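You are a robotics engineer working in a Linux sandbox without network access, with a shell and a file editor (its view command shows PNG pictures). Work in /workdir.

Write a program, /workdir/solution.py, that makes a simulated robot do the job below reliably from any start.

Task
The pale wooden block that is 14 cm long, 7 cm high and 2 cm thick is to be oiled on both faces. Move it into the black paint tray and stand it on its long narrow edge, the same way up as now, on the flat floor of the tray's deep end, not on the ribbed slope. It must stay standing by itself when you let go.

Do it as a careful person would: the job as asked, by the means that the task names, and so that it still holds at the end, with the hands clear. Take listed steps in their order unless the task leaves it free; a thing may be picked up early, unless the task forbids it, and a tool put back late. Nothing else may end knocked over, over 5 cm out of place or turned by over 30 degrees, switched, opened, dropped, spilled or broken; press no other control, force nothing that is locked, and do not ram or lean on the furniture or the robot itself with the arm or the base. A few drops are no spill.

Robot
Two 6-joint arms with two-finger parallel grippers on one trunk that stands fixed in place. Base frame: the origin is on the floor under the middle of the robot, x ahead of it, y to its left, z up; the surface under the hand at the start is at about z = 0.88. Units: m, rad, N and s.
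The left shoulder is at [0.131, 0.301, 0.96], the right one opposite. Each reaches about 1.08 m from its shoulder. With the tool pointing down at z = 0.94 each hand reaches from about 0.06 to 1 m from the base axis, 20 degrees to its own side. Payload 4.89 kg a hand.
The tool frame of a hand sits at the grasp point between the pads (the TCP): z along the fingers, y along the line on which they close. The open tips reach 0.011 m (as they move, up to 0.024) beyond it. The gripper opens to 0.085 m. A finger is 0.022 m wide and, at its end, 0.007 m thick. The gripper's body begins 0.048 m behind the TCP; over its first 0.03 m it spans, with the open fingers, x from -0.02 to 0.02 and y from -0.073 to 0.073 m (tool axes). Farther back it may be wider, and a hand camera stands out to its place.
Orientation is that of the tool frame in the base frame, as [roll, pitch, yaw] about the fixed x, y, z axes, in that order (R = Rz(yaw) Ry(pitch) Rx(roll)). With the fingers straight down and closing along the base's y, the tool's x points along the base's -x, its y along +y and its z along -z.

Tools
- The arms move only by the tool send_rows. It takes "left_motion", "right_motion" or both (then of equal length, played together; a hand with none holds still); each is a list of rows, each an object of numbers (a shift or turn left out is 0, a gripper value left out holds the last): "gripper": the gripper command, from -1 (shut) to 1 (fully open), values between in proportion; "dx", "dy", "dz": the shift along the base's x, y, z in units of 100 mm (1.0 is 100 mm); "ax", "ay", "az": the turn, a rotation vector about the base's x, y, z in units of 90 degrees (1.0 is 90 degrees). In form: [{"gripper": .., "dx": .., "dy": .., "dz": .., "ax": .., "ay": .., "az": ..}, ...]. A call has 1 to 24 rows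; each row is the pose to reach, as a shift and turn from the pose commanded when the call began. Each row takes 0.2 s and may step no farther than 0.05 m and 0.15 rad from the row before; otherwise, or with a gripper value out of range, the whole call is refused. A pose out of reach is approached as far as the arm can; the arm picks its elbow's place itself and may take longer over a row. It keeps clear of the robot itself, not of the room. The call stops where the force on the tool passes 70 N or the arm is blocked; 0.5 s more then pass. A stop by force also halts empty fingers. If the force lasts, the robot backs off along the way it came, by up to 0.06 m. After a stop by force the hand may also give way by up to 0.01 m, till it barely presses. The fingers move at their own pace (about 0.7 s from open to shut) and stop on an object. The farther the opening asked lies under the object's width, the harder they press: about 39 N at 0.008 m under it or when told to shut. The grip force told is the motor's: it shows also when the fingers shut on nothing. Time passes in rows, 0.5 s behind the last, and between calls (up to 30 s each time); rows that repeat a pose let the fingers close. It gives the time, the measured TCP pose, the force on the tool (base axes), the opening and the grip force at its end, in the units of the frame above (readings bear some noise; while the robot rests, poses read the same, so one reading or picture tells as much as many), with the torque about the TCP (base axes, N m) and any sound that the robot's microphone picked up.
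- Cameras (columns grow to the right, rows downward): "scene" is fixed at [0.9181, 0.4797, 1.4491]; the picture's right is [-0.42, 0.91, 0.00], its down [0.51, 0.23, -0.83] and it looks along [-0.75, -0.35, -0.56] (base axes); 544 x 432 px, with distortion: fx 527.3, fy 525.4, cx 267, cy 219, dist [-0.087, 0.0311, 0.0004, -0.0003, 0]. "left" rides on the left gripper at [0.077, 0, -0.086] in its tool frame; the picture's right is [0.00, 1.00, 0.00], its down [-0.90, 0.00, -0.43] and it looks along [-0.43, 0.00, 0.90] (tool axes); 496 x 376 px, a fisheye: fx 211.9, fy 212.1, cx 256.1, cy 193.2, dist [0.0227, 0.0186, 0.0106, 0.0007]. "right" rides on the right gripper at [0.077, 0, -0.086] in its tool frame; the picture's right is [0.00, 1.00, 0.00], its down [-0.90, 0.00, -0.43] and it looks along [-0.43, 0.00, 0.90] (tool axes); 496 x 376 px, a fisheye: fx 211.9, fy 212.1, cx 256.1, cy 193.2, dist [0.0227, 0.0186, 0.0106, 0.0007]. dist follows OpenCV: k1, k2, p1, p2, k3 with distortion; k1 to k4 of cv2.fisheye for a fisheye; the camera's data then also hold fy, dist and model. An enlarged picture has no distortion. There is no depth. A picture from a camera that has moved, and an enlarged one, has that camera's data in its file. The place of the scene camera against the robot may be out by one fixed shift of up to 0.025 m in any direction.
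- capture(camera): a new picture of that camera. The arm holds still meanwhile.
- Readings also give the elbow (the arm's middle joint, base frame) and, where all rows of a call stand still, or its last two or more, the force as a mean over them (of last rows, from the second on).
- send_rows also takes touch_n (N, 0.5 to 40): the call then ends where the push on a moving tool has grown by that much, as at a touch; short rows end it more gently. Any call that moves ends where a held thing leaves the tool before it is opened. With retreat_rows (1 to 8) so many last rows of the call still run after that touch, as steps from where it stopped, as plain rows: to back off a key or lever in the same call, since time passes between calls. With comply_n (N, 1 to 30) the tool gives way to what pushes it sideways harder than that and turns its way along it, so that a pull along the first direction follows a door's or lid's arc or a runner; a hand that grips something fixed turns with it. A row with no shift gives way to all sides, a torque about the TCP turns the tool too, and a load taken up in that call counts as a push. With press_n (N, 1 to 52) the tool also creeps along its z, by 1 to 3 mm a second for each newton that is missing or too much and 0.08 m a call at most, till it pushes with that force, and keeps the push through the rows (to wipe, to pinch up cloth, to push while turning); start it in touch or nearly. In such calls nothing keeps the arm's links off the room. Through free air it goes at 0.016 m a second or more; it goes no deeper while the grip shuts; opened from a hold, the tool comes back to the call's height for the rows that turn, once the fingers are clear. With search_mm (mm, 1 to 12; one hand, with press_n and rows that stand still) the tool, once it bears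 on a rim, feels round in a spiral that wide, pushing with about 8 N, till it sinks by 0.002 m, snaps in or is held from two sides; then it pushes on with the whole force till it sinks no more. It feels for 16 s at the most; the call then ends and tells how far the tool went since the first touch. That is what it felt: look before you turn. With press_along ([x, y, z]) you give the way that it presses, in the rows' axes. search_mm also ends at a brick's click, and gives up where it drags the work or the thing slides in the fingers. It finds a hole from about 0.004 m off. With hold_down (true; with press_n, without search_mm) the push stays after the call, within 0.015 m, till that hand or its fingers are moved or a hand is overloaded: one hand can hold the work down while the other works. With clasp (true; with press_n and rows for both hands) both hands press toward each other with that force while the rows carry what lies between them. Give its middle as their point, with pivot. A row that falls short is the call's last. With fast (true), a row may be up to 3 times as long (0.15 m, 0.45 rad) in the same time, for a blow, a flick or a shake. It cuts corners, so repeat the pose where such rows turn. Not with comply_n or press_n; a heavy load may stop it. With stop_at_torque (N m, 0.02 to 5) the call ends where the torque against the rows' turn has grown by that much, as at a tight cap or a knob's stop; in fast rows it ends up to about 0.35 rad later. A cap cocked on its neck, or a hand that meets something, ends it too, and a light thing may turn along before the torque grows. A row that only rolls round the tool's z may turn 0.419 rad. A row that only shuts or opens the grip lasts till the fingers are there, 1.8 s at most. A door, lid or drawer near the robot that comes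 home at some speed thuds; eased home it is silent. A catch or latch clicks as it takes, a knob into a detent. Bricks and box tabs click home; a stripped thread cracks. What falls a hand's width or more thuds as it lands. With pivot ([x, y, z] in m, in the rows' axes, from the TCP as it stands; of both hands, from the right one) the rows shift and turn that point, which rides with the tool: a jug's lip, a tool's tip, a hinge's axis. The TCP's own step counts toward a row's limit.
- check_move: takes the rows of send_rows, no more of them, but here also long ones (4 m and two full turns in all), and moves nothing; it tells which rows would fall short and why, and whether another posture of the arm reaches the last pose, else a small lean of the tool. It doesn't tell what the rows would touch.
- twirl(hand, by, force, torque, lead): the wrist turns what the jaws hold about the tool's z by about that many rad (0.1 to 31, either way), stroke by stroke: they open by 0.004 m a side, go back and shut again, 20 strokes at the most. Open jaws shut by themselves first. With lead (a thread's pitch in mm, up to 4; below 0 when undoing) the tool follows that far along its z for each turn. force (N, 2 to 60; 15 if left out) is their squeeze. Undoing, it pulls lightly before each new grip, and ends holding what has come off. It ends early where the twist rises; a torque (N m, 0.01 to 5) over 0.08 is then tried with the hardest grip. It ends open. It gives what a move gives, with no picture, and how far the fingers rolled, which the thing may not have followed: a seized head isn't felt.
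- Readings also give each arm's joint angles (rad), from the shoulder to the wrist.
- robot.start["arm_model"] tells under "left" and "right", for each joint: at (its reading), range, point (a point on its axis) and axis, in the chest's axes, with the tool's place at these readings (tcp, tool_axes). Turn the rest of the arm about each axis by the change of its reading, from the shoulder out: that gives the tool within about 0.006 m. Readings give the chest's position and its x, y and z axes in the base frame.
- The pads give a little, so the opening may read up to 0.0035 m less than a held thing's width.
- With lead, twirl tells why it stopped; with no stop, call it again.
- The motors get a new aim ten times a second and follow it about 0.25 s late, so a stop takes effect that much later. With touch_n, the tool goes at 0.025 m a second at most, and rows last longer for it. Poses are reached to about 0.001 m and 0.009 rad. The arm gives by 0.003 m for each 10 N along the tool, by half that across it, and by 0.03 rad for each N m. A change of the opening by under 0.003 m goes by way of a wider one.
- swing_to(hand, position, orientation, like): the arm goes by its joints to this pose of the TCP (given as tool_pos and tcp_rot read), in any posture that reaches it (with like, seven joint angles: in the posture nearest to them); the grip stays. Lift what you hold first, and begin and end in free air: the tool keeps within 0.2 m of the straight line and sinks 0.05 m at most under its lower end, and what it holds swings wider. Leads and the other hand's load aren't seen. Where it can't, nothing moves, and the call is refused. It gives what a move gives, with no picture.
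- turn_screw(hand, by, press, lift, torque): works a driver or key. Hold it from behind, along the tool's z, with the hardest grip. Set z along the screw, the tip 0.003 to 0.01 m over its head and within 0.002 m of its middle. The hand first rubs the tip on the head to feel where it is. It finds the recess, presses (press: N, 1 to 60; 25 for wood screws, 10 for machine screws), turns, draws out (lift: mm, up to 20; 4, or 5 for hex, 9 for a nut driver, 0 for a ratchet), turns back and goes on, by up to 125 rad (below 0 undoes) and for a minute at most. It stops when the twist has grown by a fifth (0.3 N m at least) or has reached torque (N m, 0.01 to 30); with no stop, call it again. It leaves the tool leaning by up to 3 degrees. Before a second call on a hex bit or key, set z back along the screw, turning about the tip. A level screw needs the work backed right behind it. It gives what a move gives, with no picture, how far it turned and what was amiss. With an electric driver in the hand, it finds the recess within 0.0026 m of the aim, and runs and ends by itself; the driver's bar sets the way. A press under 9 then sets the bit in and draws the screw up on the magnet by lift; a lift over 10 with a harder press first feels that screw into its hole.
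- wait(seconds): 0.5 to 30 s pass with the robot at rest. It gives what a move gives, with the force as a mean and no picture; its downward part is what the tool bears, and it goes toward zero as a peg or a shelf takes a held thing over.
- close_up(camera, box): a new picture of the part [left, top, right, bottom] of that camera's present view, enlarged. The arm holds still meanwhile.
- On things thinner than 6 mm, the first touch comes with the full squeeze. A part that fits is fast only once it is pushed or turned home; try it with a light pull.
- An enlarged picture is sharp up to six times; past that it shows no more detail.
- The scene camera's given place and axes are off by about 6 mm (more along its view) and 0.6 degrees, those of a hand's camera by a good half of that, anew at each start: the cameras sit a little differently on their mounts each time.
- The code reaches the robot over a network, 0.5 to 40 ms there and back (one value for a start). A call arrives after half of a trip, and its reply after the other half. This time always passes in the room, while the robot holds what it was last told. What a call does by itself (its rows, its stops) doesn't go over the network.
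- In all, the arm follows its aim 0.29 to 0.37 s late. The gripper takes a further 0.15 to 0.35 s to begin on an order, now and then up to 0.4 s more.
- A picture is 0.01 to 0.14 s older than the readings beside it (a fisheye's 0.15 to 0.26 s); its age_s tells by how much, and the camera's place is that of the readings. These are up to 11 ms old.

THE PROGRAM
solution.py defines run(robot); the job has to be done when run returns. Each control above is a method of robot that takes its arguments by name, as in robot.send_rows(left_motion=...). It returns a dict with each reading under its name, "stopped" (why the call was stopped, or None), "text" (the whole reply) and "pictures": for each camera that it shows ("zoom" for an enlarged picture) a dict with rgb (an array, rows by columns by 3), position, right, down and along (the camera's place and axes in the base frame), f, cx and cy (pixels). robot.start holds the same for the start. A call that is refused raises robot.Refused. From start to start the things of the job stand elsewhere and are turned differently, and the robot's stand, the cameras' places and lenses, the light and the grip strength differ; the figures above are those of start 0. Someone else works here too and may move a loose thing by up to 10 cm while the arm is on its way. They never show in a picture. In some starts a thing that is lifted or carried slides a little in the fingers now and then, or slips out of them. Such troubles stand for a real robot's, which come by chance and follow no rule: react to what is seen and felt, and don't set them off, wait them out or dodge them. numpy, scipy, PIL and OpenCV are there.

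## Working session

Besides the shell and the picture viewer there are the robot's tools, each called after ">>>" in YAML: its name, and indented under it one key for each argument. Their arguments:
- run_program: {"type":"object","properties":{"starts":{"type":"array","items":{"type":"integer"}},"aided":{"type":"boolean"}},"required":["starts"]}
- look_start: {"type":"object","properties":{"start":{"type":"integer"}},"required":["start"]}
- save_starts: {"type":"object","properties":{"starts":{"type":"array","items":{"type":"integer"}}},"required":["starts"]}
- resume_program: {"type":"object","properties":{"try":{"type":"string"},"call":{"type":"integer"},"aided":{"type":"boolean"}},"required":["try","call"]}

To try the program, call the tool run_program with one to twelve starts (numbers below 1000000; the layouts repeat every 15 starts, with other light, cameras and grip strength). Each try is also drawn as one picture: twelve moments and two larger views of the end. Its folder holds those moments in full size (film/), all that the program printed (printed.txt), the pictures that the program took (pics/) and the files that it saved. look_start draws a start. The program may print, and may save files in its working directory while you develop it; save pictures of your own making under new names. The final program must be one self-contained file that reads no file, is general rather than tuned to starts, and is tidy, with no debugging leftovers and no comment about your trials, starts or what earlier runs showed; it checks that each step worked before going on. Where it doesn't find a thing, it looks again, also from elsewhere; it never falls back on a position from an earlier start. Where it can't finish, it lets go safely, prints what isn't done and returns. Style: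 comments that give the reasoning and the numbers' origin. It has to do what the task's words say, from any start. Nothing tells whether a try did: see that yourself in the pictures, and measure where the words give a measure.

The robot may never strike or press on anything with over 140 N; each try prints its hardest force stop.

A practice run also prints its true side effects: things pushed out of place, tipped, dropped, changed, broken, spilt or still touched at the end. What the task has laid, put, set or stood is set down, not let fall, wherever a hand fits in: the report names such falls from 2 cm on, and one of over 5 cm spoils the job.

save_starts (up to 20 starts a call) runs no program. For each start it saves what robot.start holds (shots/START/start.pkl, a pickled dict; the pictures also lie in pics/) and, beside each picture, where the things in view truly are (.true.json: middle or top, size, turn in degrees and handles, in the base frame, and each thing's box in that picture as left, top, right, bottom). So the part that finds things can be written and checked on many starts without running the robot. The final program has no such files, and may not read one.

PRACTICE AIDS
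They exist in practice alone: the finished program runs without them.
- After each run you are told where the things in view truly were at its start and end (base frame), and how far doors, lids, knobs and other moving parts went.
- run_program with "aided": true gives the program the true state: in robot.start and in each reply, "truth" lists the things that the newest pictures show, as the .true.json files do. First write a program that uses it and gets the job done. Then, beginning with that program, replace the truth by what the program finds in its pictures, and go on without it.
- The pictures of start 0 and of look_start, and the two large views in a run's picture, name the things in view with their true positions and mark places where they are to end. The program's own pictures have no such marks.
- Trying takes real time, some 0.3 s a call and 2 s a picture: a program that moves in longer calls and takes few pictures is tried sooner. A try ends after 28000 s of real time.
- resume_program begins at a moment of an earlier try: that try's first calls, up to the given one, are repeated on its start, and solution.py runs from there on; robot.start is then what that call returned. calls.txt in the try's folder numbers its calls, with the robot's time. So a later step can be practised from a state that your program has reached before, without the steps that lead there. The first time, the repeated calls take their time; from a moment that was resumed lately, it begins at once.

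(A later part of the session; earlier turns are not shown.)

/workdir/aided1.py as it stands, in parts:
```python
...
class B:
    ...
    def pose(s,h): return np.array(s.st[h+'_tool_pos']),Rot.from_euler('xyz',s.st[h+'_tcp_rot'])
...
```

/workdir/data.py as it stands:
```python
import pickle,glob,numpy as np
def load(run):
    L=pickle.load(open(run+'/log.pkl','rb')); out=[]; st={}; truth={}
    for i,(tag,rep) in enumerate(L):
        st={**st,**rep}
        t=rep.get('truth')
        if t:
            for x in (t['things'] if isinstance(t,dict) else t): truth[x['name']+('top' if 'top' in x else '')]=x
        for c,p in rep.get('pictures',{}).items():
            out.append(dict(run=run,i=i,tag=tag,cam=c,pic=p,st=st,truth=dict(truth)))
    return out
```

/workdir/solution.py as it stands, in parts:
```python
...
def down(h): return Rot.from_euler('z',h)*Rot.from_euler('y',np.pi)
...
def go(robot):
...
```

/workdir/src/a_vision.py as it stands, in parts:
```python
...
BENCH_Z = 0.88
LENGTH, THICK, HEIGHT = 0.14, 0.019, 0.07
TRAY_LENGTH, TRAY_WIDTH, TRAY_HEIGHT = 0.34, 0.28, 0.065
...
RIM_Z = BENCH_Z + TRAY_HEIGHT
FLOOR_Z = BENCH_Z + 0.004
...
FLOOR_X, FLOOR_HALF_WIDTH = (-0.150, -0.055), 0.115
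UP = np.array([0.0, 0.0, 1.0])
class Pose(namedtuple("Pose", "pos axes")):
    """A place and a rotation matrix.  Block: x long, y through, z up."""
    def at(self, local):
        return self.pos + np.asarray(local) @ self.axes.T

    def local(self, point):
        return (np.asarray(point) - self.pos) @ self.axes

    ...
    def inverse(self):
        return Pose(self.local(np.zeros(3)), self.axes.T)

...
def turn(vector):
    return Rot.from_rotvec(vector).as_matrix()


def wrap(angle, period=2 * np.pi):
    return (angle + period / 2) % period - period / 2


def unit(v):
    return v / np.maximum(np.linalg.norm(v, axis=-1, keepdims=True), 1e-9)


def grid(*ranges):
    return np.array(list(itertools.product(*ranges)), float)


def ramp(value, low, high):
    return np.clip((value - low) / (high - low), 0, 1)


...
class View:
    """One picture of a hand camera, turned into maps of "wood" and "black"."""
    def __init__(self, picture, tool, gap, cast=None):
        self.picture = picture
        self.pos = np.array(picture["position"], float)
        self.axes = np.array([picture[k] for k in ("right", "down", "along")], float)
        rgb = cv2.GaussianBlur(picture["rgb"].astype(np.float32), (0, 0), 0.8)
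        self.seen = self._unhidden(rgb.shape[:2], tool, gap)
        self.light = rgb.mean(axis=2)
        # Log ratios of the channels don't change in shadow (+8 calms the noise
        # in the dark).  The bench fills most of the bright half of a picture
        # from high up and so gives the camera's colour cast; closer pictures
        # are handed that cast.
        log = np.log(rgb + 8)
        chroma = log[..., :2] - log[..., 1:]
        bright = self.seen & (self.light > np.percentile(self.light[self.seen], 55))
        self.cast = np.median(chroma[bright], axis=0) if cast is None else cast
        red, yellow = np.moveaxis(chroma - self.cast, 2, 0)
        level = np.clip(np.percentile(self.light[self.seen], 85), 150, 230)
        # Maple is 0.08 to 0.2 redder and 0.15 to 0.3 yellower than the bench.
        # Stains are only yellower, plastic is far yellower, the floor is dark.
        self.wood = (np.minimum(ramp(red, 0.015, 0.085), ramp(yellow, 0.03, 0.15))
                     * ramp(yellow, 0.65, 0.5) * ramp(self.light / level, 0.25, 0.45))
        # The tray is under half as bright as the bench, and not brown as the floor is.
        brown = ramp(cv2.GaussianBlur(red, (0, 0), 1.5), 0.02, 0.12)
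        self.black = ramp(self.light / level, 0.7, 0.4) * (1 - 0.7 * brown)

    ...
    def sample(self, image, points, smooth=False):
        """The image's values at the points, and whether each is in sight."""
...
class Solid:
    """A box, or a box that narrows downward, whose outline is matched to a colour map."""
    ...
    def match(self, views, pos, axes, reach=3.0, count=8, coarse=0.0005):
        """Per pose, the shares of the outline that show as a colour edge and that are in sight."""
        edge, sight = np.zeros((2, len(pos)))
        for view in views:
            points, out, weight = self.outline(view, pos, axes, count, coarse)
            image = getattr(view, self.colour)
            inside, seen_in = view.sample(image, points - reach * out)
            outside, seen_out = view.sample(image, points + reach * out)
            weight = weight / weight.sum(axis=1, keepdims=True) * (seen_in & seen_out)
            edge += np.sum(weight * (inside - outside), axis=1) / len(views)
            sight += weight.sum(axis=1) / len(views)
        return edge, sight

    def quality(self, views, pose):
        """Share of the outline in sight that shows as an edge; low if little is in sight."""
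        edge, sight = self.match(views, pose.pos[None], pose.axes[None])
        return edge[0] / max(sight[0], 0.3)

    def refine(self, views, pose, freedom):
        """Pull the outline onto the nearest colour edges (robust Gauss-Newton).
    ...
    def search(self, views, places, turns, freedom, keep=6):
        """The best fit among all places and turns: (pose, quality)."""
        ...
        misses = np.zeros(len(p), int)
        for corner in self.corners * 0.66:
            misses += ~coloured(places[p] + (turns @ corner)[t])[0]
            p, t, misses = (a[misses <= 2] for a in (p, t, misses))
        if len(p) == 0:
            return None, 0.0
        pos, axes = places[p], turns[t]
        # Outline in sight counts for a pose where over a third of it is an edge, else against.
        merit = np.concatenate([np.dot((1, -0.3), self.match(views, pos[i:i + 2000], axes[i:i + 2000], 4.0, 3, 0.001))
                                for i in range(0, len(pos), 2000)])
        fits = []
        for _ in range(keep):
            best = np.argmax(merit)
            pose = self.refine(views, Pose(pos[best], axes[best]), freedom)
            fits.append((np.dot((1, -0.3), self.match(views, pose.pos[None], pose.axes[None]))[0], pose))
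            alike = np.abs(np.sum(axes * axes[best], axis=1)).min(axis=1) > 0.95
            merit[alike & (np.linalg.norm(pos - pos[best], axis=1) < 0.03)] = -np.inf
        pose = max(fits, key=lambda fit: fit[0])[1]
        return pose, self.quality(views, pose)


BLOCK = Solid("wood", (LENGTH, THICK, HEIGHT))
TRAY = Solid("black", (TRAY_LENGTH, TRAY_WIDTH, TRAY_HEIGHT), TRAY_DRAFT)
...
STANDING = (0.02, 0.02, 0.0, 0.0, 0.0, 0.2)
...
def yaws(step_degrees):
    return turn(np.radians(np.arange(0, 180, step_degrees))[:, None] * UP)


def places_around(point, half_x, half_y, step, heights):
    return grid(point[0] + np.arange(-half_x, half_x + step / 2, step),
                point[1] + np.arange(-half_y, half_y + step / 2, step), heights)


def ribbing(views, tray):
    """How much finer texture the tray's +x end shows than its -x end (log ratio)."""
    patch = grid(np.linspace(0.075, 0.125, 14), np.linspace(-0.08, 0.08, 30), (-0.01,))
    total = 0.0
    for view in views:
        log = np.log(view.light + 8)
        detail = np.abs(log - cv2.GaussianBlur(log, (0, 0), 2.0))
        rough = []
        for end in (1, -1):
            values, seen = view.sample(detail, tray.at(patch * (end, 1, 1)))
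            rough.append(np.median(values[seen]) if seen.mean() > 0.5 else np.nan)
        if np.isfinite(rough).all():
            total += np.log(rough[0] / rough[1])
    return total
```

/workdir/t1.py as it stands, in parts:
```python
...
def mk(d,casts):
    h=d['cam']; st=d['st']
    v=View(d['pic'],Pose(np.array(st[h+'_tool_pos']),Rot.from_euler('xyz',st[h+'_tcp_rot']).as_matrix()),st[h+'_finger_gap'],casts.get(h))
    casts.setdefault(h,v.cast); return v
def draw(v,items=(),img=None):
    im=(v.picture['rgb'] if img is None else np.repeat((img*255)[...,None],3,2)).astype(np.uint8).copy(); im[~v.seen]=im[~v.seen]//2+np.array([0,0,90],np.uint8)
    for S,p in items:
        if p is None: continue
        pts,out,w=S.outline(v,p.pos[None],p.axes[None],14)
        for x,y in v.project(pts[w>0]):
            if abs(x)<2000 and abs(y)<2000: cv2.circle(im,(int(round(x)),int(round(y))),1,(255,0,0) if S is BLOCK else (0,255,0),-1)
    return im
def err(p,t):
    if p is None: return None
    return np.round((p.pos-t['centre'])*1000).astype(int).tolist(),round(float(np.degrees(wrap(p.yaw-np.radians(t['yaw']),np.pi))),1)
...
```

```bash
cd /workdir; cat > t4.py <<'E'
from t1 import *
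import json,os
def shot(i):
    s=pickle.load(open(f'shots/{i}/start.pkl','rb')); T={}
    for c in ('scene','left','right'):
        for t in json.load(open(f'shots/{i}/pics/000_{c}.true.json'))['things']: T[t['name']+('top' if 'top' in t else '')]=t
    V=[mk(dict(cam=h,st=s,pic=s['pictures'][h]),{}) for h in('left','right')]
    return V,T
def tp(t): return Pose(np.array(t['centre']),turn(np.radians(t['yaw'])*UP))
IDS=sorted(map(int,os.listdir('shots')))
if __name__=='__main__':
  R=[];ims=[]
  for i in IDS:
    V,T=shot(i); v=V[0]; p=BLOCK.refine([v],tp(T['maple offcut']),STANDING)
    rgb=cv2.GaussianBlur(v.picture['rgb'].astype(np.float32),(0,0),0.8); l=np.log(rgb+8); ch=l[...,:2]-l[...,1:]-v.cast
    pts=p.at(grid(np.linspace(-.055,.055,12),(-.003,0,.003),(0.035,)))
    ring=p.at(np.array([(x,y,-.035) for x in np.linspace(-.1,.1,20) for y in(-.09,-.07,.07,.09)]))
    a,s=v.sample(ch[...,0],pts); b,_=v.sample(ch[...,1],pts); L,_=v.sample(v.light,pts)
    ra,rs=v.sample(ch[...,0],ring); rb,_=v.sample(ch[...,1],ring)
    if s.mean()<.8: continue
    tr=tp(T['paint tray']); lev=np.clip(np.percentile(V[1].light[V[1].seen],85),150,230)
    tl,ts=V[1].sample(V[1].light,tr.at(grid(np.linspace(-.15,.15,20),np.linspace(-.12,.12,20),(0.03,))))
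    R.append((np.median(a),np.median(b),np.median(L),np.median(ra[rs]),np.percentile(ra[rs],85),np.median(rb[rs]),np.percentile(tl[ts],90)/lev,BLOCK.quality([v],p),i))
    ims.append((np.median(a),np.hstack([draw(v,[]),draw(v,[],v.wood)])))
  np.set_printoptions(suppress=True,precision=2,linewidth=150)
  R=np.array(R); print(len(R)); print(R[np.argsort(R[:,0])][:12]); print(R.min(0),R.max(0))
  ims.sort(key=lambda x:x[0]); ims=[i[1] for i in ims[:6]]
  Image.fromarray(np.vstack([np.hstack(ims[i:i+2]) for i in(0,2,4)])).resize((1488,846)).save('pics/s.png')
E
python t4.py
```

```text
49
[[  0.01   0.14 220.93   0.01   0.02   0.     0.52   0.2   47.  ]
 [  0.01   0.14 233.66   0.     0.01  -0.     0.42   0.22  62.  ]
 [  0.08   0.17 223.06   0.06   0.08   0.01   0.42   0.85  55.  ]
 [  0.09   0.12 178.11   0.02   0.16   0.03   0.42   0.91  32.  ]
 [  0.1    0.14 192.64   0.     0.01   0.     0.4    0.89  17.  ]
 [  0.1    0.16 194.37  -0.     0.01  -0.     0.39   0.83  30.  ]
 [  0.1    0.16 208.06   0.01   0.03   0.     0.4    0.82  12.  ]
 [  0.1    0.16 184.78  -0.     0.01  -0.     0.48   0.87   0.  ]
 [  0.11   0.16 178.97  -0.     0.01  -0.     0.41   0.92  15.  ]
 [  0.11   0.15 194.77   0.     0.01  -0.     0.38   0.94  35.  ]
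 [  0.12   0.14 138.21   0.01   0.06   0.01   0.42   0.87  11.  ]
 [  0.12   0.16 192.95   0.     0.01  -0.     0.38   0.81   7.  ]]
[  0.01   0.12 103.63  -0.     0.01  -0.     0.32   0.2    0.  ] [  0.16   0.2  233.66   0.06   0.16   0.04   0.54   1.    67.  ]
```

View /workdir/pics/s.png

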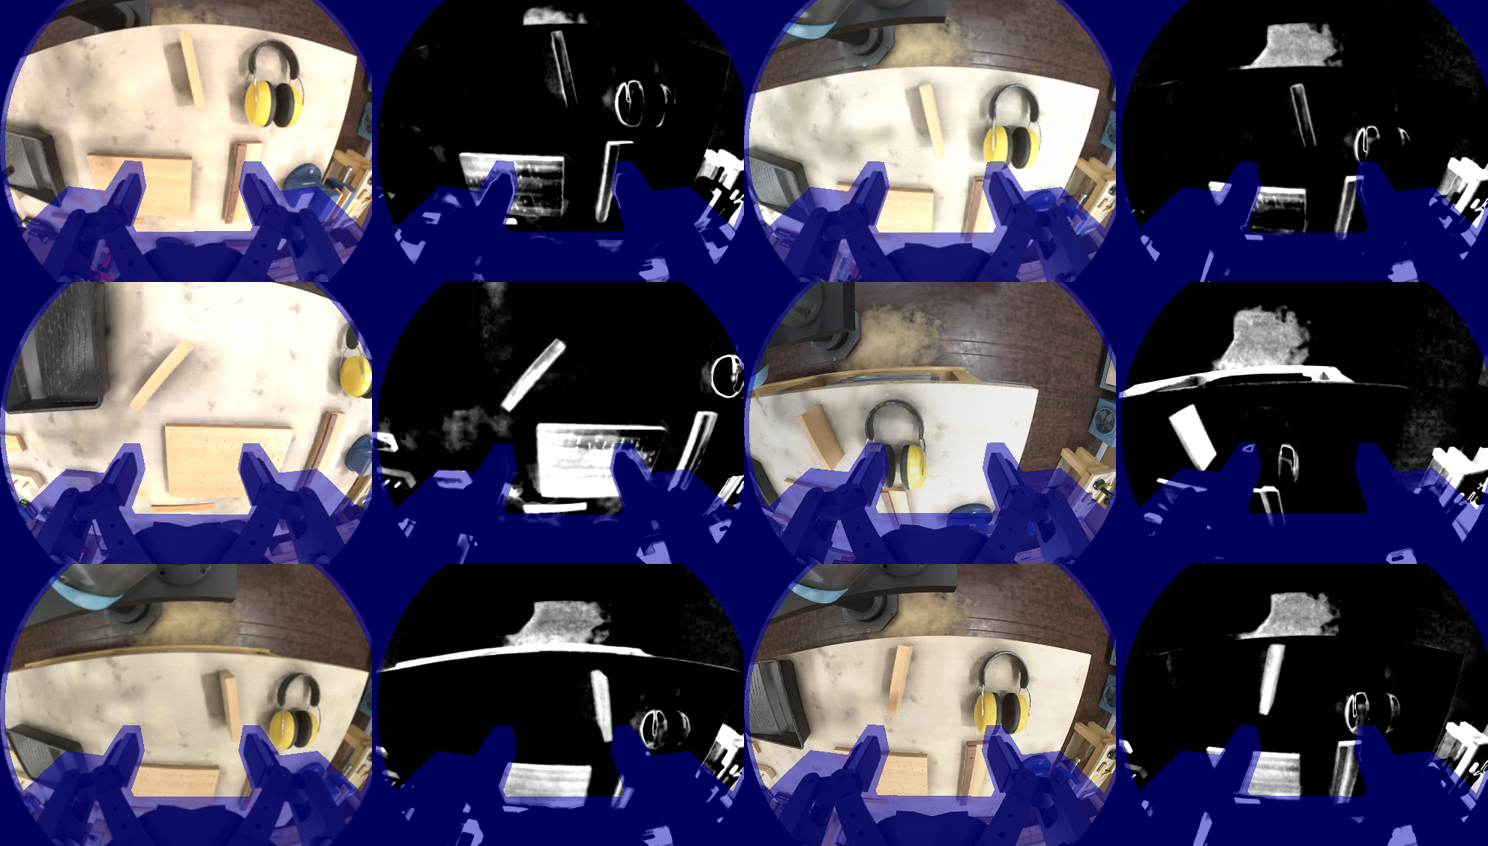

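```bash
cd /workdir; cat > t5.py <<'E'
from t4 import *
for i in IDS:
    V,T=shot(i); v=V[0]; p=BLOCK.refine([v],tp(T['maple offcut']),STANDING)
    rgb=cv2.GaussianBlur(v.picture['rgb'].astype(np.float32),(0,0),0.8)
    pts=p.at(grid(np.linspace(-.055,.055,3),(0,),(0.035,)))
    top=np.percentile(rgb[v.seen],99.5,axis=0)
    if top.max()>238: print(i,top.round(),np.percentile(rgb[v.seen],85,axis=0).round(),np.array([v.sample(rgb[...,k],pts)[0] for k in range(3)]).T.round().tolist(),v.cast.round(2))
E
python t5.py
```

```text
0 [241. 218. 196.] [228. 196. 170.] [[230.0, 179.0, 133.0], [233.0, 184.0, 134.0], [234.0, 186.0, 136.0]] [0.12 0.13]
2 [248. 242. 223.] [223. 212. 191.] [[240.0, 205.0, 157.0], [235.0, 200.0, 151.0], [235.0, 201.0, 153.0]] [0.03 0.1 ]
4 [252. 236. 218.] [230. 216. 197.] [[214.0, 177.0, 138.0], [229.0, 190.0, 146.0], [233.0, 195.0, 151.0]] [0.05 0.08]
6 [255. 246. 227.] [244. 230. 207.] [[225.0, 186.0, 148.0], [198.0, 162.0, 126.0], [199.0, 162.0, 122.0]] [0.06 0.11]
7 [241. 228. 212.] [218. 208. 197.] [[228.0, 196.0, 159.0], [224.0, 190.0, 151.0], [228.0, 194.0, 155.0]] [0.04 0.05]
8 [239. 212. 198.] [216. 197. 177.] [[177.0, 140.0, 102.0], [216.0, 175.0, 136.0], [177.0, 143.0, 108.0]] [0.07 0.09]
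11 [255. 229. 205.] [237. 208. 183.] [[228.0, 188.0, 152.0], [168.0, 132.0, 100.0], [158.0, 119.0, 87.0]] [0.1  0.12]
12 [255. 249. 227.] [254. 234. 209.] [[251.0, 203.0, 154.0], [255.0, 210.0, 158.0], [255.0, 214.0, 162.0]] [0.08 0.11]
13 [255. 242. 221.] [247. 220. 194.] [[255.0, 213.0, 165.0], [243.0, 196.0, 147.0], [245.0, 198.0, 149.0]] [0.09 0.11]
17 [241. 231. 207.] [220. 203. 180.] [[229.0, 195.0, 148.0], [231.0, 195.0, 147.0], [237.0, 200.0, 152.0]] [0.06 0.12]
26 [255. 236. 214.] [234. 216. 194.] [[178.0, 147.0, 109.0], [167.0, 136.0, 98.0], [197.0, 161.0, 119.0]] [0.05 0.1 ]
27 [254. 244. 229.] [229. 215. 199.] [[218.0, 182.0, 142.0], [222.0, 186.0, 143.0], [223.0, 188.0, 148.0]] [0.04 0.07]
30 [245. 240. 226.] [231. 216. 195.] [[201.0, 163.0, 125.0], [236.0, 200.0, 152.0], [242.0, 211.0, 164.0]] [0.06 0.1 ]
32 [239. 239. 238.] [221. 216. 204.] [[219.0, 203.0, 173.0], [202.0, 179.0, 152.0], [191.0, 166.0, 136.0]] [0.03 0.04]
35 [254. 235. 219.] [232. 217. 198.] [[232.0, 196.0, 157.0], [230.0, 193.0, 152.0], [237.0, 201.0, 158.0]] [0.05 0.08]
37 [255. 245. 218.] [254. 228. 200.] [[215.0, 196.0, 174.0], [190.0, 151.0, 108.0], [197.0, 182.0, 162.0]] [0.08 0.12]
39 [255. 237. 218.] [231. 212. 192.] [[223.0, 181.0, 139.0], [223.0, 181.0, 137.0], [229.0, 185.0, 142.0]] [0.07 0.09]
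41 [255. 238. 224.] [238. 215. 200.] [[215.0, 174.0, 142.0], [205.0, 165.0, 128.0], [230.0, 184.0, 142.0]] [0.08 0.07]
43 [248. 222. 195.] [223. 196. 170.] [[209.0, 166.0, 123.0], [190.0, 150.0, 106.0], [161.0, 126.0, 88.0]] [0.09 0.13]
45 [255. 255. 255.] [255. 255. 249.] [[253.0, 253.0, 210.0], [255.0, 254.0, 204.0], [255.0, 255.0, 209.0]] [0.   0.08]
46 [254. 234. 220.] [227. 216. 196.] [[150.0, 123.0, 93.0], [148.0, 121.0, 91.0], [213.0, 180.0, 138.0]] [0.03 0.08]
47 [255. 255. 244.] [255. 242. 214.] [[255.0, 237.0, 183.0], [255.0, 230.0, 174.0], [254.0, 228.0, 173.0]] [0.08 0.11]
49 [255. 255. 241.] [255. 245. 219.] [[243.0, 201.0, 151.0], [175.0, 140.0, 102.0], [183.0, 149.0, 109.0]] [0.05 0.1 ]
50 [249. 236. 221.] [225. 211. 193.] [[228.0, 194.0, 155.0], [227.0, 192.0, 151.0], [229.0, 194.0, 153.0]] [0.03 0.07]
52 [255. 232. 194.] [249. 213. 176.] [[150.0, 128.0, 102.0], [221.0, 168.0, 115.0], [249.0, 190.0, 132.0]] [0.13 0.18]
55 [255. 255. 253.] [255. 254. 241.] [[255.0, 228.0, 181.0], [255.0, 230.0, 180.0], [255.0, 238.0, 188.0]] [0.01 0.06]
58 [248. 223. 200.] [226. 203. 179.] [[234.0, 197.0, 152.0], [219.0, 180.0, 134.0], [219.0, 180.0, 134.0]] [0.06 0.12]
60 [255. 243. 224.] [245. 231. 206.] [[222.0, 181.0, 136.0], [195.0, 157.0, 113.0], [198.0, 161.0, 117.0]] [0.06 0.12]
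62 [255. 255. 255.] [255. 251. 236.] [[254.0, 247.0, 202.0], [255.0, 244.0, 196.0], [255.0, 246.0, 199.0]] [0.02 0.06]
64 [255. 245. 223.] [248. 230. 204.] [[233.0, 191.0, 144.0], [238.0, 194.0, 143.0], [244.0, 200.0, 149.0]] [0.06 0.11]
65 [248. 220. 201.] [222. 203. 182.] [[224.0, 184.0, 142.0], [225.0, 184.0, 141.0], [229.0, 188.0, 145.0]] [0.06 0.09]
67 [246. 227. 209.] [226. 210. 191.] [[231.0, 194.0, 151.0], [229.0, 191.0, 146.0], [229.0, 191.0, 147.0]] [0.05 0.09]
```

```bash
cd /workdir; python - <<'E'
s=open('src/a_vision.py').read()
s=s.replace('''        bright = self.seen & (self.light > np.percentile(self.light[self.seen], 55))
        self.cast = np.median(chroma[bright], axis=0) if cast is None else cast
        red, yellow = np.moveaxis(chroma - self.cast, 2, 0)
        level = np.clip(np.percentile(self.light[self.seen], 85), 150, 230)
''','''        level = np.clip(np.percentile(self.light[self.seen], 85), 150, 230)
        burnt = ramp(rgb[..., 0], 244, 252)
        bench = self.seen & (self.light > 0.7 * level) & (burnt == 0)
        self.cast = np.median(chroma[bench], axis=0) if cast is None else cast
        red, yellow = np.moveaxis(chroma - self.cast, 2, 0)
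''')
s=s.replace('''        self.wood = (np.minimum(ramp(red, 0.015, 0.085), ramp(yellow, 0.03, 0.15))
''','''        # Where glare has burnt out the red channel, yellowness has to do alone.
        self.wood = (np.minimum(np.maximum(ramp(red, 0.015, 0.075), burnt), ramp(yellow, 0.03, 0.14))
''')
s=s.replace("edge += np.sum(weight * (inside - outside), axis=1) / len(views)","edge += np.sum(weight * ramp(inside - outside, 0.05, 0.5), axis=1) / len(views)")
s=s.replace("np.dot((1, -0.3), self.match(views, pos[i","np.dot((1, -0.45), self.match(views, pos[i")
s=s.replace("np.dot((1, -0.3), self.match(views, pose.pos","np.dot((1, -0.65), self.match(views, pose.pos")
open('src/a_vision.py','w').write(s)
E
cat > t6.py <<'E'
from t4 import *
ims=[]
for i in IDS:
    V,T=shot(i); p=tp(T['maple offcut'])
    b,q=BLOCK.search(V,places_around((0.55,0),0.32,0.7,0.008,[0.915]),yaws(10),STANDING)
    tr,qt=TRAY.search(V,places_around((0.55,0),0.3,0.6,0.012,[0.9125]),yaws(6),STANDING,3)
    e=err(b,T['maple offcut']); et=err(tr,T['paint tray'])
    bad=max(map(abs,e[0]))>9 or max(map(abs,et[0]))>9
    if bad or q<0.8 or qt<0.7: print(i,e,round(q,2),[round(float(BLOCK.match([v],p.pos[None],p.axes[None])[1][0]),2) for v in V],et,round(qt,2),'BAD' if bad else '')
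    if i in (45,47,55,62,52,37): ims.append(np.hstack([draw(V[0],[]),draw(V[0],[],V[0].wood)]))
Image.fromarray(np.vstack([np.hstack(ims[i:i+2]) for i in(0,2,4)])).resize((1488,846)).save('pics/s.png')
E
python t6.py; python t1.py
```

```text
4 ([-4, -4, 0], -0.3) 1.0 [1.0, 0.27] ([-7, 0, 0], -0.3) 0.69 
6 ([0, 7, 0], 1.8) 1.0 [0.99, 0.0] ([-15, -40, 0], 89.8) 0.75 BAD
7 ([-1, -1, 0], -0.2) 0.93 [1.0, 0.0] ([2, 0, 0], -0.4) 0.63 
9 ([1, 0, 0], -0.0) 0.92 [0.93, 0.85] ([-2, -1, -1], -0.2) 0.67 
10 ([-4, -1, 0], 0.7) 0.84 [1.0, 0.18] ([-2, 0, -1], 0.5) 0.67 
12 ([-1, -4, 0], 0.1) 1.0 [1.0, 0.12] ([-8, 11, 0], 6.7) 0.71 BAD
14 ([252, 240, 0], 34.9) 0.9 [0.28, 0.07] ([-4, 2, 0], 0.0) 0.99 BAD
17 ([-1, -2, 0], 0.6) 0.99 [0.91, 0.48] ([-15, 3, 0], -2.7) 0.79 BAD
22 ([-5, 5, 0], 0.5) 0.69 [0.45, 0.0] ([-10, 12, 0], 0.1) 0.59 BAD
27 ([2, -2, 0], 0.0) 0.83 [1.0, 0.37] ([-18, 5, 0], 1.3) 0.73 BAD
32 ([-4, 0, 0], -1.1) 1.0 [0.91, 0.47] ([11, 26, 0], 89.9) 0.75 BAD
37 ([391, 338, 0], 32.2) 0.78 [0.13, 0.0] ([-2, -4, 0], -0.2) 0.68 BAD
40 ([3, 3, 0], 0.2) 0.88 [1.0, 0.12] ([-5, 27, -1], -0.7) 0.63 BAD
42 ([-2, 1, 0], -0.1) 1.0 [1.0, 0.41] ([-8, 0, 0], 1.4) 0.66 
46 ([1, 6, 0], -1.3) 0.9 [0.86, 0.78] ([0, 5, 0], 0.6) 0.53 
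47 ([4, -3, 0], -0.3) 1.0 [1.0, 0.0] ([-13, 1, 0], 0.4) 0.84 BAD
49 ([-1, -5, 0], -0.1) 1.0 [0.86, 1.0] ([-6, 1, 0], -0.7) 0.58 
52 ([-6, 2, 0], 0.4) 0.75 [0.5, 0.0] ([0, 4, 0], -0.4) 0.79 
55 ([1, -4, 0], -0.6) 0.94 [1.0, 0.02] ([2, 12, -1], 0.7) 0.72 BAD
58 ([-8, -2, 0], 0.1) 0.79 [1.0, 0.47] ([-3, 0, 0], -0.8) 0.67 
60 ([-3, 2, 0], -0.1) 0.99 [1.0, 0.84] ([-39, 33, 0], 89.8) 0.67 BAD
_start0 B ([-2, 5, 0], -0.1) 1.0 0.4 T ([-1, -2, 0], 0.3) 0.84 0.3 rib 3.11 | ([1, 4, 3], 0.4) 1.0 ([2, 3, 1], 0.4) 1.0 ([1, 4, 4], 0.3) 1.0 
_start5 B ([-3, -2, 0], -0.3) 1.0 0.2 T ([-1, 6, 0], -0.2) 0.91 0.2 rib 0.64 | ([-1, -2, 2], -0.3) 1.0 ([0, -2, 3], -0.3) 1.0 ([0, -2, 5], -0.4) 0.92 
_start1 B ([3, -3, 0], -0.2) 1.0 0.3 T ([1, -2, 0], -0.3) 0.95 0.2 rib 2.65 | ([1, -1, 4], -0.5) 0.99 ([1, -1, 5], -0.4) 0.98 ([1, -2, 5], -0.9) 0.98 
start10 B ([-3, 0, 0], -0.3) 1.0 0.4 T ([-4, 4, -1], 0.5) 0.76 0.4 rib 0.6 | ([-4, 5, 6], 0.2) 1.0 ([-3, 5, 6], 0.2) 1.0 ([-2, 4, 6], -0.3) 1.0 
start11 B ([-1, -2, 0], -0.9) 1.0 0.2 T ([-1, 4, 0], 0.3) 0.96 0.2 rib 2.42 | ([-1, 0, -2], -0.5) 1.0 ([1, 0, -4], -0.5) 0.94 ([4, -3, -3], -0.8) 0.85 
start12 B ([-1, -3, 0], 1.0) 1.0 0.3 T ([-5, -3, 0], 0.1) 0.84 0.2 rib 2.72 | ([1, -3, 1], 0.5) 1.0 ([0, -4, 3], 0.4) 0.93 ([0, -3, 4], 0.0) 0.97 
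start13 B ([0, -5, 0], 0.8) 0.94 0.4 T ([-4, 5, 0], -0.3) 0.84 0.3 rib 2.25 | ([3, 4, -11], 0.7) 1.0 ([3, 5, -10], 0.3) 1.0 ([2, 5, -9], 0.4) 1.0 
_start2 B ([4, 0, 0], -0.1) 0.86 0.4 T ([-3, -7, 0], 0.4) 0.84 0.2 rib 2.74 | ([5, 1, 1], 0.2) 1.0 ([5, 3, 1], 0.1) 1.0 ([3, 2, 2], 0.2) 0.99 
_start3 B ([-4, -3, 0], -0.1) 0.98 0.4 T ([-4, 2, 0], 0.0) 0.89 0.3 rib 1.53 | ([-1, -5, -4], -0.2) 1.0 ([1, -5, -6], -0.3) 1.0 ([0, -5, -6], -0.2) 1.0 
_start4 B ([-4, -5, 0], -0.6) 0.91 0.4 T ([-7, -2, 0], -0.2) 0.73 0.3 rib 3.05 | ([-4, 2, 0], -0.8) 1.0 ([-4, 1, 1], -0.8) 1.0 ([-4, 1, 0], -0.8) 0.99 
_start6 B ([1, 0, 0], -0.4) 1.0 0.2 T ([-1, 4, 0], -0.2) 0.88 0.3 rib 3.09 | ([2, 1, -9], -0.0) 1.0 ([3, 1, -10], 0.0) 1.0 ([1, 1, -8], -0.2) 1.0 
_start7 B ([2, -2, 0], -0.1) 0.98 0.3 T ([4, 3, 0], -0.4) 0.73 0.2 rib 1.72 | ([-1, -3, -9], -0.1) 1.0 ([1, -3, -9], -0.2) 1.0 ([1, -3, -8], -0.4) 1.0 
_start8 B ([-4, -2, 0], -0.2) 0.99 0.4 T ([-7, -8, 0], 0.6) 0.77 0.3 rib 3.64 | ([-1, 0, -3], 0.4) 1.0 ([0, -1, -3], 0.4) 0.98 ([0, -1, 0], 0.2) 0.93 
_start9 B ([2, -1, 0], -0.4) 0.9 0.3 T ([1, -2, -1], 0.0) 0.77 0.3 rib 2.96 | ([0, -1, -5], 0.2) 1.0 ([1, 0, -6], 0.2) 0.99 ([0, 1, -5], 0.2) 0.87 
```

```bash
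cd /workdir; cat > src/b_hands.py <<'E'


# ------------------------------------------------------------------ moving

SIDE = {"left": 1, "right": -1}
OTHER = {"left": "right", "right": "left"}
DOWN = np.diag([-1.0, 1.0, -1.0])    # fingers down, closing along the base's y
HALF_TURN = Pose(np.zeros(3), turn(np.pi * UP))
OPEN = 0.085


class Trouble(Exception):
    """A step didn't work; the job goes on after a fresh look."""


class Dropped(Trouble):
    """The block has left the fingers."""


def pointing(pos, heading=0.0, lean=(0.0, 0.0, 0.0)):
    """A tool pose: fingers down, turned about the vertical, then leant (a rotation vector)."""
    return Pose(np.array(pos, float), turn(lean) @ turn(heading * UP) @ DOWN)


def shifted(pose, shift):
    return Pose(pose.pos + shift, pose.axes)


def angle_between(a, b):
    return Rot.from_matrix(a.axes.T @ b.axes).magnitude()


class Hands:
    """Both arms: their readings, their cameras and smooth, checked moves."""

    def __init__(self, robot):
        self.robot = robot
        self.readings = dict(robot.start)
        chest = np.array(robot.start["chest position"])
        self.base = {hand: chest + robot.start["arm_model"][hand]["point"][0] for hand in SIDE}
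        self.cast = dict.fromkeys(SIDE)
        self.camera_fix = {hand: np.zeros(3) for hand in SIDE}    # in the tool frame

    def tool(self, hand):
        return Pose(np.array(self.readings[hand + "_tool_pos"]),
                    Rot.from_euler("xyz", self.readings[hand + "_tcp_rot"]).as_matrix())

    def gap(self, hand):
        return self.readings[hand + "_finger_gap"]

    def look(self, hand):
        picture = dict(self.robot.capture(camera=hand)["pictures"][hand])
        tool = self.tool(hand)
        picture["position"] = picture["position"] + tool.axes @ self.camera_fix[hand]
        view = View(picture, tool, self.gap(hand), self.cast[hand])
        self.cast[hand] = view.cast
        return view

    def spare_reach(self, hand, pos):
        """How much farther out than pos the hand could go with its fingers down.

        From the arm model: 0.817 of upper arm and forearm (0.805 keeps the elbow
        bent), the wrist 0.242 above the TCP, 0.1 inward and 0.134 to the side.
        """
        x, y, z = pos - self.base[hand]
        return np.hypot(np.sqrt(0.805 ** 2 - (z + 0.242) ** 2) + 0.1, 0.134) - np.hypot(x, y)

    def within_reach(self, hand, pos):
        """pos, drawn in toward the arm's base if it is too far out."""
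        outward = unit((pos - self.base[hand]) * (1, 1, 0))
        return pos + outward * min(0.0, self.spare_reach(hand, np.array(pos, float)))

    def posture(self, hand, pose):
        """Split a tool pose into the lean, the arm's bearing and the wrist's twist from it."""
        x, y, _ = pose.pos - self.base[hand]
        bearing = np.arctan2(y, x) + SIDE[hand] * np.arcsin(min(1.0, 0.134 / np.hypot(x, y)))
        fingers = pose.axes[:, 2]
        lean = unit(np.cross(-UP, fingers)) * np.arccos(np.clip(-fingers[2], -1, 1))
        heading = Pose(pose.pos, turn(-lean) @ pose.axes @ DOWN).yaw
        return lean, bearing, wrap(heading - bearing)

    def twist(self, hand, pose):
        return self.posture(hand, pose)[2]

    def _path(self, hand, goal):
        """The pose at a share of the way, and the way's length and turn.

        The heading goes by way of the wrist's twist, so that it never has to
        cross the joint's stop at half a turn.
        """
        start = self.tool(hand)
        ends = [self.posture(hand, pose) for pose in (start, goal)]
        a, b = (np.r_[pose.pos, bearing + twist, lean]
                for pose, (lean, bearing, twist) in zip((start, goal), ends))

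        def pose_at(share):
            p = a + share * (b - a)
            return pointing(p[:3], p[3], p[4:])
        return pose_at, np.linalg.norm((b - a)[:3]), abs((b - a)[3]) + np.linalg.norm((b - a)[4:])

    def move(self, goals, speed=0.2, touch=None):
        """Move one or both hands in a straight line, easing in and out.

        speed is the top speed in m/s.  With touch (N) the move may end early at
        a touch and then returns True; any other stop is a Trouble.
        """
        paths = {hand: self._path(hand, goal) for hand, goal in goals.items()}
        # A row lasts 0.2 s and may turn 0.15 rad; three rows ease in and three out.
        steps = max(max(length / (0.2 * speed), angle / 0.12) for _, length, angle in paths.values())
        count = int(np.ceil(steps)) + 3
        pace = np.minimum(np.minimum(np.arange(1, count + 1), np.arange(count, 0, -1)), 4)
        shares = np.r_[0, np.cumsum(pace)] / pace.sum()
        for first in range(0, count, 24):
            call = {} if touch is None else {"touch_n": touch}
            for hand, (pose_at, _, _) in paths.items():
                origin = pose_at(shares[first])
                call[hand + "_motion"] = [self._row(origin, pose_at(share))
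                                          for share in shares[first + 1:first + 25]]
            stopped = self._send(call)
            if stopped and "left the tool" in stopped:
                raise Dropped("the block slipped out of the fingers")
            if stopped and touch is not None and "force" in stopped:
                return True
            if stopped:
                raise Trouble(stopped)
        for hand, goal in goals.items():
            if np.linalg.norm(self.tool(hand).pos - goal.pos) > 0.01:
                raise Trouble(f"the {hand} hand fell short of its goal")
        return False

    @staticmethod
    def _row(origin, pose):
        shift = (pose.pos - origin.pos) / 0.1
        rotation = Rot.from_matrix(pose.axes @ origin.axes.T).as_rotvec() / (np.pi / 2)
        return dict(zip(("dx", "dy", "dz", "ax", "ay", "az"), map(float, np.r_[shift, rotation])))

    def _send(self, call):
        reply = self.robot.send_rows(**call)
        self.readings.update(reply)
        return reply["stopped"]

    def grip(self, hand, gap):
        """Bring the fingers to a gap (0: the hardest grip) and wait till they are there."""
        for _ in range(3):
            stopped = self._send({hand + "_motion": [{"gripper": 2 * gap / OPEN - 1}]})
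            holding = gap == 0 and self.readings[hand + "_grip_force"] > 5
            if not stopped and (holding or abs(self.gap(hand) - gap) < 0.003):
                return
E
cat > src/c_job.py <<'E'


# ------------------------------------------------------------------ the job

# The block is gripped across its thickness, the TCP 0.028 under its top: the whole
# pad bears, and the gripper's body stays 0.02 above the block and clear of the rim.
GRIP = Pose(np.array([0.0, 0.0, HEIGHT / 2 - 0.028]), DOWN)
CARRY_Z = RIM_Z + 0.02       # the block's foot passes the rim by this much
CARRY_SPEED = 0.08           # under half the 0.19 m/s that would tip it if it fell
GOOD_BLOCK, GOOD_TRAY = 0.75, 0.5    # least share of the outline that must show


def foot(block):
    return block.at(BLOCK.corners)[:, 2].min()


def tilt(block):
    return np.arccos(np.clip(block.axes[2, 2], -1, 1))


def like(pose, reference):
    """Of a pose and its twin half a turn about z, the one nearer to the reference."""
    return pose if pose.axes[:, 0] @ reference.axes[:, 0] > 0 else pose @ HALF_TURN


class Job:
    def __init__(self, robot):
        self.hands = Hands(robot)
        self.tray = self.block = None
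        self.holder = None       # the hand that has the block
        self.held = None         # the block's pose in that hand's tool frame

    # ---- finding things

    def survey(self):
        """Pictures from high over the bench: first in front of the arms, then from elsewhere."""
        for x, left_y, right_y in ((0.48, 0.3, -0.12), (0.62, 0.15, -0.3), (0.4, 0.5, 0.05),
                                   (0.45, 0.0, -0.45)):
            self.hands.move({"left": pointing((x, left_y, 1.22)),
                             "right": pointing((x + 0.04, right_y, 1.22))})
            yield [self.hands.look(hand) for hand in SIDE]

    def find_things(self):
        """Find the tray and the standing block anywhere within the arms' reach."""
        tray = block = None
        for views in self.survey():
            found, quality = TRAY.search(views, places_around(
                (0.55, 0), 0.35, 0.7, 0.012, [RIM_Z - TRAY_HEIGHT / 2]), yaws(6), STANDING, 3)
            tray = found if quality > GOOD_TRAY else tray
            found, quality = BLOCK.search(views, places_around(
                (0.55, 0), 0.35, 0.75, 0.008, [BENCH_Z + HEIGHT / 2]), yaws(10), STANDING)
            block = found if quality > GOOD_BLOCK else block
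            if tray is not None and block is not None:
                self.tray, self.block = tray, block
                return self.find_deep_end()
        raise Trouble("the tray wasn't found" if tray is None else "the block wasn't found")

    def find_deep_end(self):
        """Look straight down into the tray: the ribs make the slope the rougher end."""
        hand = "left" if self.tray.pos[1] > 0 else "right"
        for ahead, z in ((0.04, 1.2), (0.0, 1.16), (0.08, 1.14)):
            x, y, _ = self.tray.pos
            self.travel(hand, pointing(self.hands.within_reach(hand, (x + ahead, y, z))))
            views = [self.hands.look(h) for h in (hand, OTHER[hand])]
            if self.track_tray(views):
                evidence = ribbing(views[0], self.tray)
                if abs(evidence) > 0.5:
                    self.tray = self.tray if evidence > 0 else self.tray @ HALF_TURN
                    return
        self.tray = None
        raise Trouble("the tray's deep end wasn't made out")

    def track_tray(self, views):
        """Find the tray again; somebody may have moved it by 0.1."""
        found, quality = TRAY.search(views, places_around(
            self.tray.pos, 0.132, 0.132, 0.012, self.tray.pos[2:]), yaws(6), STANDING, 3)
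        if quality > GOOD_TRAY:
            self.tray = like(found, self.tray)
        return quality > GOOD_TRAY

    def track_held(self, view):
        """Measure how the block sits in the fingers; it can slide and swing between the pads."""
        self.check_grip()
        expected = self.hands.tool(self.holder) @ self.held
        slides = grid(np.arange(-0.024, 0.025, 0.004), (0,), np.arange(-0.04, 0.013, 0.004))
        swings = expected.axes @ turn(np.radians(np.arange(-30, 31, 5))[:, None] * (0, 1, 0))
        found, quality = BLOCK.search([view], expected.at(slides), swings,
                                      (0.02, 0.003, 0.02, 0.005, 0.2, 0.01), 3)
        if quality > 0.6:
            self.held = self.hands.tool(self.holder).inverse() @ found
            self.held = Pose(self.held.pos * (1, 0, 1), self.held.axes)
        self.block = self.hands.tool(self.holder) @ self.held

    def check_grip(self):
        if self.hands.gap(self.holder) < THICK - 0.006:
            raise Dropped("the block slipped out of the fingers")

    # ---- getting about

    def travel(self, hand, goal, speed=0.2):
        """Move a hand while the other keeps 0.42 to its side, high up, and watches the tray."""
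        other = OTHER[hand]
        side = SIDE[other]
        y = side * (max(side * goal.pos[1], side * self.tray.pos[1]) + 0.42)
        post = pointing((np.clip(self.tray.pos[0], 0.45, 0.6), y, 1.2), 0.0, (-side * 0.45, 0, 0))
        self.hands.move({hand: goal, other: post}, speed)

    def goal(self, hand):
        """The block's pose in the middle of the flat floor, or up to 0.02 nearer for a long reach."""
        for off in (0.0, 0.01, 0.02):
            side = np.sign(self.tray.local(self.hands.base[hand])[1])
            x, y, _ = self.tray.at((np.mean(FLOOR_X), side * off, 0))
            if self.hands.spare_reach(hand, np.array([x, y, CARRY_Z + 0.045])) > 0:
                return Pose(np.array([x, y, FLOOR_Z + HEIGHT / 2]), self.tray.axes @ turn(np.pi / 2 * UP))
        return None

    def in_deep_end(self, block, margin=0.0):
        x, y, _ = self.tray.local(block.at(BLOCK.corners)).T
        return (x.min() > FLOOR_X[0] - margin and x.max() < FLOOR_X[1] + margin
                and np.abs(y).max() < FLOOR_HALF_WIDTH + margin)

    # ---- picking up

    def pick_standing(self, hand):
        """Close in on the block, looking again at each stage, and grip it from above."""
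        hands = self.hands
        if hands.gap(hand) < OPEN - 0.005:
            hands.grip(hand, OPEN)
        stage, above = 0, (0.13, 0.06)
        for _ in range(8):
            grasp = min((self.block @ GRIP, self.block @ HALF_TURN @ GRIP),
                        key=lambda pose: abs(hands.twist(hand, pose)))
            self.travel(hand, shifted(grasp, above[stage] * UP))
            found, quality = BLOCK.search([hands.look(hand)], places_around(
                self.block.pos, 0.13, 0.13, 0.005, self.block.pos[2:]), yaws(6),
                (0.02, 0.02, 0.005, 0, 0, 0.2), 4)
            if quality < GOOD_BLOCK:
                if stage == 0:
                    raise Trouble("the block isn't where it was")
                stage = 0
                continue
            found = like(Pose(np.r_[found.pos[:2], self.block.pos[2]], found.axes), self.block)
            moved = np.linalg.norm(found.pos - self.block.pos) > 0.012 or angle_between(found, self.block) > 0.1
            self.block = found
            if not moved:
                stage += 1
                if stage == len(above):
                    break
        else:
            raise Trouble("the block doesn't stay put")
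        grasp = like(self.block @ GRIP, hands.tool(hand))
        if self.in_deep_end(self.block, 0.03):
            hands.grip(hand, 0.04)
        hands.move({hand: shifted(grasp, above[-1] * UP)})
        if hands.move({hand: grasp}, 0.025, touch=5):
            raise Trouble("the fingers met something on the way down")
        seen = BLOCK.refine([view := hands.look(hand)], self.block, (0.02, 0.02, 0.005, 0, 0, 0.2))
        if BLOCK.quality([view], seen) < 0.6 or abs(self.block.local(seen.pos)[1]) > 0.006:
            raise Trouble("the block isn't between the fingers")
        hands.grip(hand, 0)
        if abs(hands.gap(hand) - THICK) > 0.005:
            raise Trouble("the fingers didn't close on the block")
        self.holder = hand
        self.held = hands.tool(hand).inverse() @ self.block
        self.held = like(Pose(self.held.pos * (1, 0, 1), DOWN), self.held)
        self.calibrate_camera(hand)

    def calibrate_camera(self, hand):
        """Gripped but still standing, the block is at a known height and midway between the pads.

        What the picture says otherwise is the error of the camera's mount.
        """
        view, tool = self.hands.look(hand), self.hands.tool(hand)
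        seen = BLOCK.refine([view], tool @ self.held, (0.02, 0.006, 0.01, 0, 0, 0.02))
        if BLOCK.quality([view], seen) > GOOD_BLOCK:
            error = tool.local(seen.pos) - self.held.pos
            self.hands.camera_fix[hand] -= error * (0, 1, 1)
            self.held = shifted(self.held, error * (1, 0, 0))

    # ---- setting down

    def tool_for(self, target):
        """The holder's pose that puts the block at target, whichever way round is the smaller turn."""
        now = self.hands.twist(self.holder, self.hands.tool(self.holder))
        poses = [pose @ self.held.inverse() for pose in (target, target @ HALF_TURN)]
        # The wrist turns 3.05 rad each way; 2.6 leaves room for corrections.
        return min((pose for pose in poses if abs(self.hands.twist(self.holder, pose)) < 2.6),
                   key=lambda pose: abs(self.hands.twist(self.holder, pose) - now))

    def lift(self, z):
        """Raise the block till its lowest corner is at z, also if it slides meanwhile."""
        hand = self.holder
        for _ in range(3):
            rise = z - foot(self.hands.tool(hand) @ self.held)
            if rise < 0.005:
                return
            self.hands.move({hand: shifted(self.hands.tool(hand), rise * UP)}, CARRY_SPEED)
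            self.track_held(self.hands.look(hand))

    def look_at_work(self):
        views = [self.hands.look(hand) for hand in (self.holder, OTHER[self.holder])]
        self.track_held(views[0])
        if not self.track_tray(views):
            raise Trouble("the tray is out of sight")

    def place(self):
        hands, hand = self.hands, self.holder
        for _ in range(8):
            goal = self.goal(hand)
            if goal is None:
                raise Trouble("the tray is out of this hand's reach")
            inside = self.in_deep_end(self.block, 0.005)
            height = FLOOR_Z + 0.012 if inside else CARRY_Z
            self.lift(height)
            target = self.tool_for(shifted(goal, (height - FLOOR_Z) * UP))
            if not inside:
                self.travel(hand, target, CARRY_SPEED)
            elif hands.move({hand: target}, 0.025, touch=5):
                self.lift(CARRY_Z)
            self.look_at_work()
            if inside and self.in_deep_end(self.block) and foot(self.block) < FLOOR_Z + 0.02:
                if self.set_down(FLOOR_Z):
                    return
        raise Trouble("the block couldn't be brought down on the tray's floor")

    def set_down(self, level):
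        """Lower the block, levelled, till it bears on the surface at that level; then let go."""
        hands, hand = self.hands, self.holder
        upright = Pose(np.r_[self.block.pos[:2], level + HEIGHT / 2], turn(self.block.yaw * UP))
        touched = hands.move({hand: shifted(self.tool_for(upright), -0.012 * UP)}, 0.015, touch=5)
        self.track_held(hands.look(hand))
        if not touched or abs(foot(self.block) - level) > 0.005 or tilt(self.block) > 0.06:
            return False
        self.release()
        return True

    def release(self):
        """Open only as far as clears the block, for the tray's wall is near, and back out."""
        hands, hand = self.hands, self.holder
        hands.grip(hand, min(OPEN, hands.gap(hand) + 0.02))
        self.holder = None
        hands.move({hand: hands.tool(hand) @ Pose(np.array([0, 0, -0.12]), np.eye(3))}, 0.1)
        hands.grip(hand, OPEN)

    def stands_in_tray(self, hand):
        views = [self.hands.look(h) for h in (hand, OTHER[hand])]
        self.track_tray(views)
        seen = BLOCK.refine(views[:1], self.block, (0.01, 0.01, 0.004, 0, 0.05, 0.1))
        return (BLOCK.quality(views[:1], seen) > GOOD_BLOCK and self.in_deep_end(seen)
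                and np.linalg.norm(seen.pos - self.block.pos) < 0.01 and tilt(seen) < 0.08)

    def choose_hand(self):
        def room(hand):
            return self.hands.spare_reach(hand, self.block.pos + 0.13 * UP)
        able = [hand for hand in SIDE if room(hand) > 0]
        return max(able, key=lambda hand: (self.goal(hand) is not None, room(hand)))

    def work(self):
        for _ in range(4):
            try:
                self.find_things()
                hand = self.choose_hand()
                self.pick_standing(hand)
                self.place()
                if self.stands_in_tray(hand):
                    return True
            except Trouble as trouble:
                print("Trouble:", trouble)
                if self.holder and self.hands.gap(self.holder) > 0.01:
                    return False
                self.holder = None
                for hand in SIDE:
                    self.hands.grip(hand, OPEN)
                self.hands.move({hand: shifted(self.hands.tool(hand), max(0, 1.1 - self.hands.tool(hand).pos[2]) * UP) for hand in SIDE})
        return False


def run(robot):
    print("done" if Job(robot).work() else "NOT DONE")
E
cat > src/z_dev.py <<'E'


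# ---- development wrapper
import pickle as _pickle, sys as _sys, traceback as _tb, time as _time
_run = run
_LOG = []
_OUT = []
_TRUTH = {}
def _note(*a):
    _OUT.append(" ".join(str(x) for x in a))
def _rec(tag, rep):
    t = rep.get("truth")
    if t:
        for x in (t["things"] if isinstance(t, dict) else t):
            _TRUTH[x["name"] + ("top" if "top" in x else "")] = x
    _LOG.append((tag, dict(rep)))
def _tr():
    return " ".join(f"{k[:5]}:{_TRUTH[k]['centre']},{_TRUTH[k]['yaw']},t{_TRUTH[k].get('tilt')}" for k in ("maple offcut", "paint tray") if k in _TRUTH)
class _Spy:
    def __init__(s, r):
        s._r = r; s.start = r.start; s.Refused = r.Refused; _rec("start", r.start); s.n = 0
    def __getattr__(s, name):
        def f(**kw):
            rep = getattr(s._r, name)(**kw); s.n += 1
            tag = "/".join(fr.name for fr in _tb.extract_stack() if fr.name not in ("f", "run", "_run", "work", "<module>", "_send", "<listcomp>", "w") and fr.filename == _tb.extract_stack()[-1].filename)
            _rec(tag, rep)
            if name == "capture":
                _note(s.n, "  cap", kw["camera"], _tr())
            else:
                hs = [h for h in SIDE if h + "_motion" in kw] or list(SIDE)
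                extra = [l[:110] for l in rep["text"].split("\n") if not l.startswith(("left", "right", "chest", "t:"))]
                _note(s.n, rep.get("t"), tag, *[f"{h[0]}{rep[h + '_tool_pos']} F{rep[h + '_wrist_force']} g{rep[h + '_finger_gap']}" for h in hs if h + "_tool_pos" in rep], *extra)
            return rep
        return f
def _fmt(p):
    return None if p is None else f"{np.round(p.pos, 4).tolist()} yaw {np.degrees(p.yaw):.1f} up {np.round(p.axes[:, 2], 2).tolist()}"
_search = Solid.search
def w(self, *a, **k):
    t = _time.process_time(); r = _search(self, *a, **k)
    _note("      search", self.colour, _fmt(r[0]), "q", round(float(r[1]), 2), f"{_time.process_time() - t:.1f}s")
    return r
Solid.search = w
_print = print
def print(*a):
    _note("PRINT", *a); _print(*a)
def run(robot):
    try:
        _run(_Spy(robot))
    finally:
        _pickle.dump(_LOG, open("log.pkl", "wb")); open("out.txt", "w").write("\n".join(_OUT) + "\n")
E
python - <<'E'
s=open('src/a_vision.py').read()
s=s[:s.index('def ribbing')]+'''def ribbing(view, tray):
    """How much more fine texture the tray's +x end shows than its -x end (a log ratio)."""
    # Turned end for end, this patch of the slope falls on the bare floor.
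    patch = grid(np.linspace(0.075, 0.125, 14), np.linspace(-0.08, 0.08, 30), (-0.01,))
    log = np.log(view.light + 8)
    detail = np.abs(log - cv2.GaussianBlur(log, (0, 0), 2.0))
    rough = []
    for end in (1, -1):
        values, seen = view.sample(detail, tray.at(patch * (end, 1, 1)))
        if seen.mean() < 0.4:
            return 0.0
        rough.append(np.median(values[seen]))
    return np.log(rough[0] / rough[1])
'''
open('src/a_vision.py','w').write(s)
E
cat > build.sh <<'E'
#!/bin/bash
cd /workdir
cat src/a_vision.py src/b_hands.py src/c_job.py > solution.py
if [ "$1" != clean ]; then cat src/z_dev.py $1 >> solution.py; fi
python -c "import ast;ast.parse(open('solution.py').read())" && wc -l solution.py
E
chmod +x build.sh; ./build.sh
```

```text
764 solution.py
```

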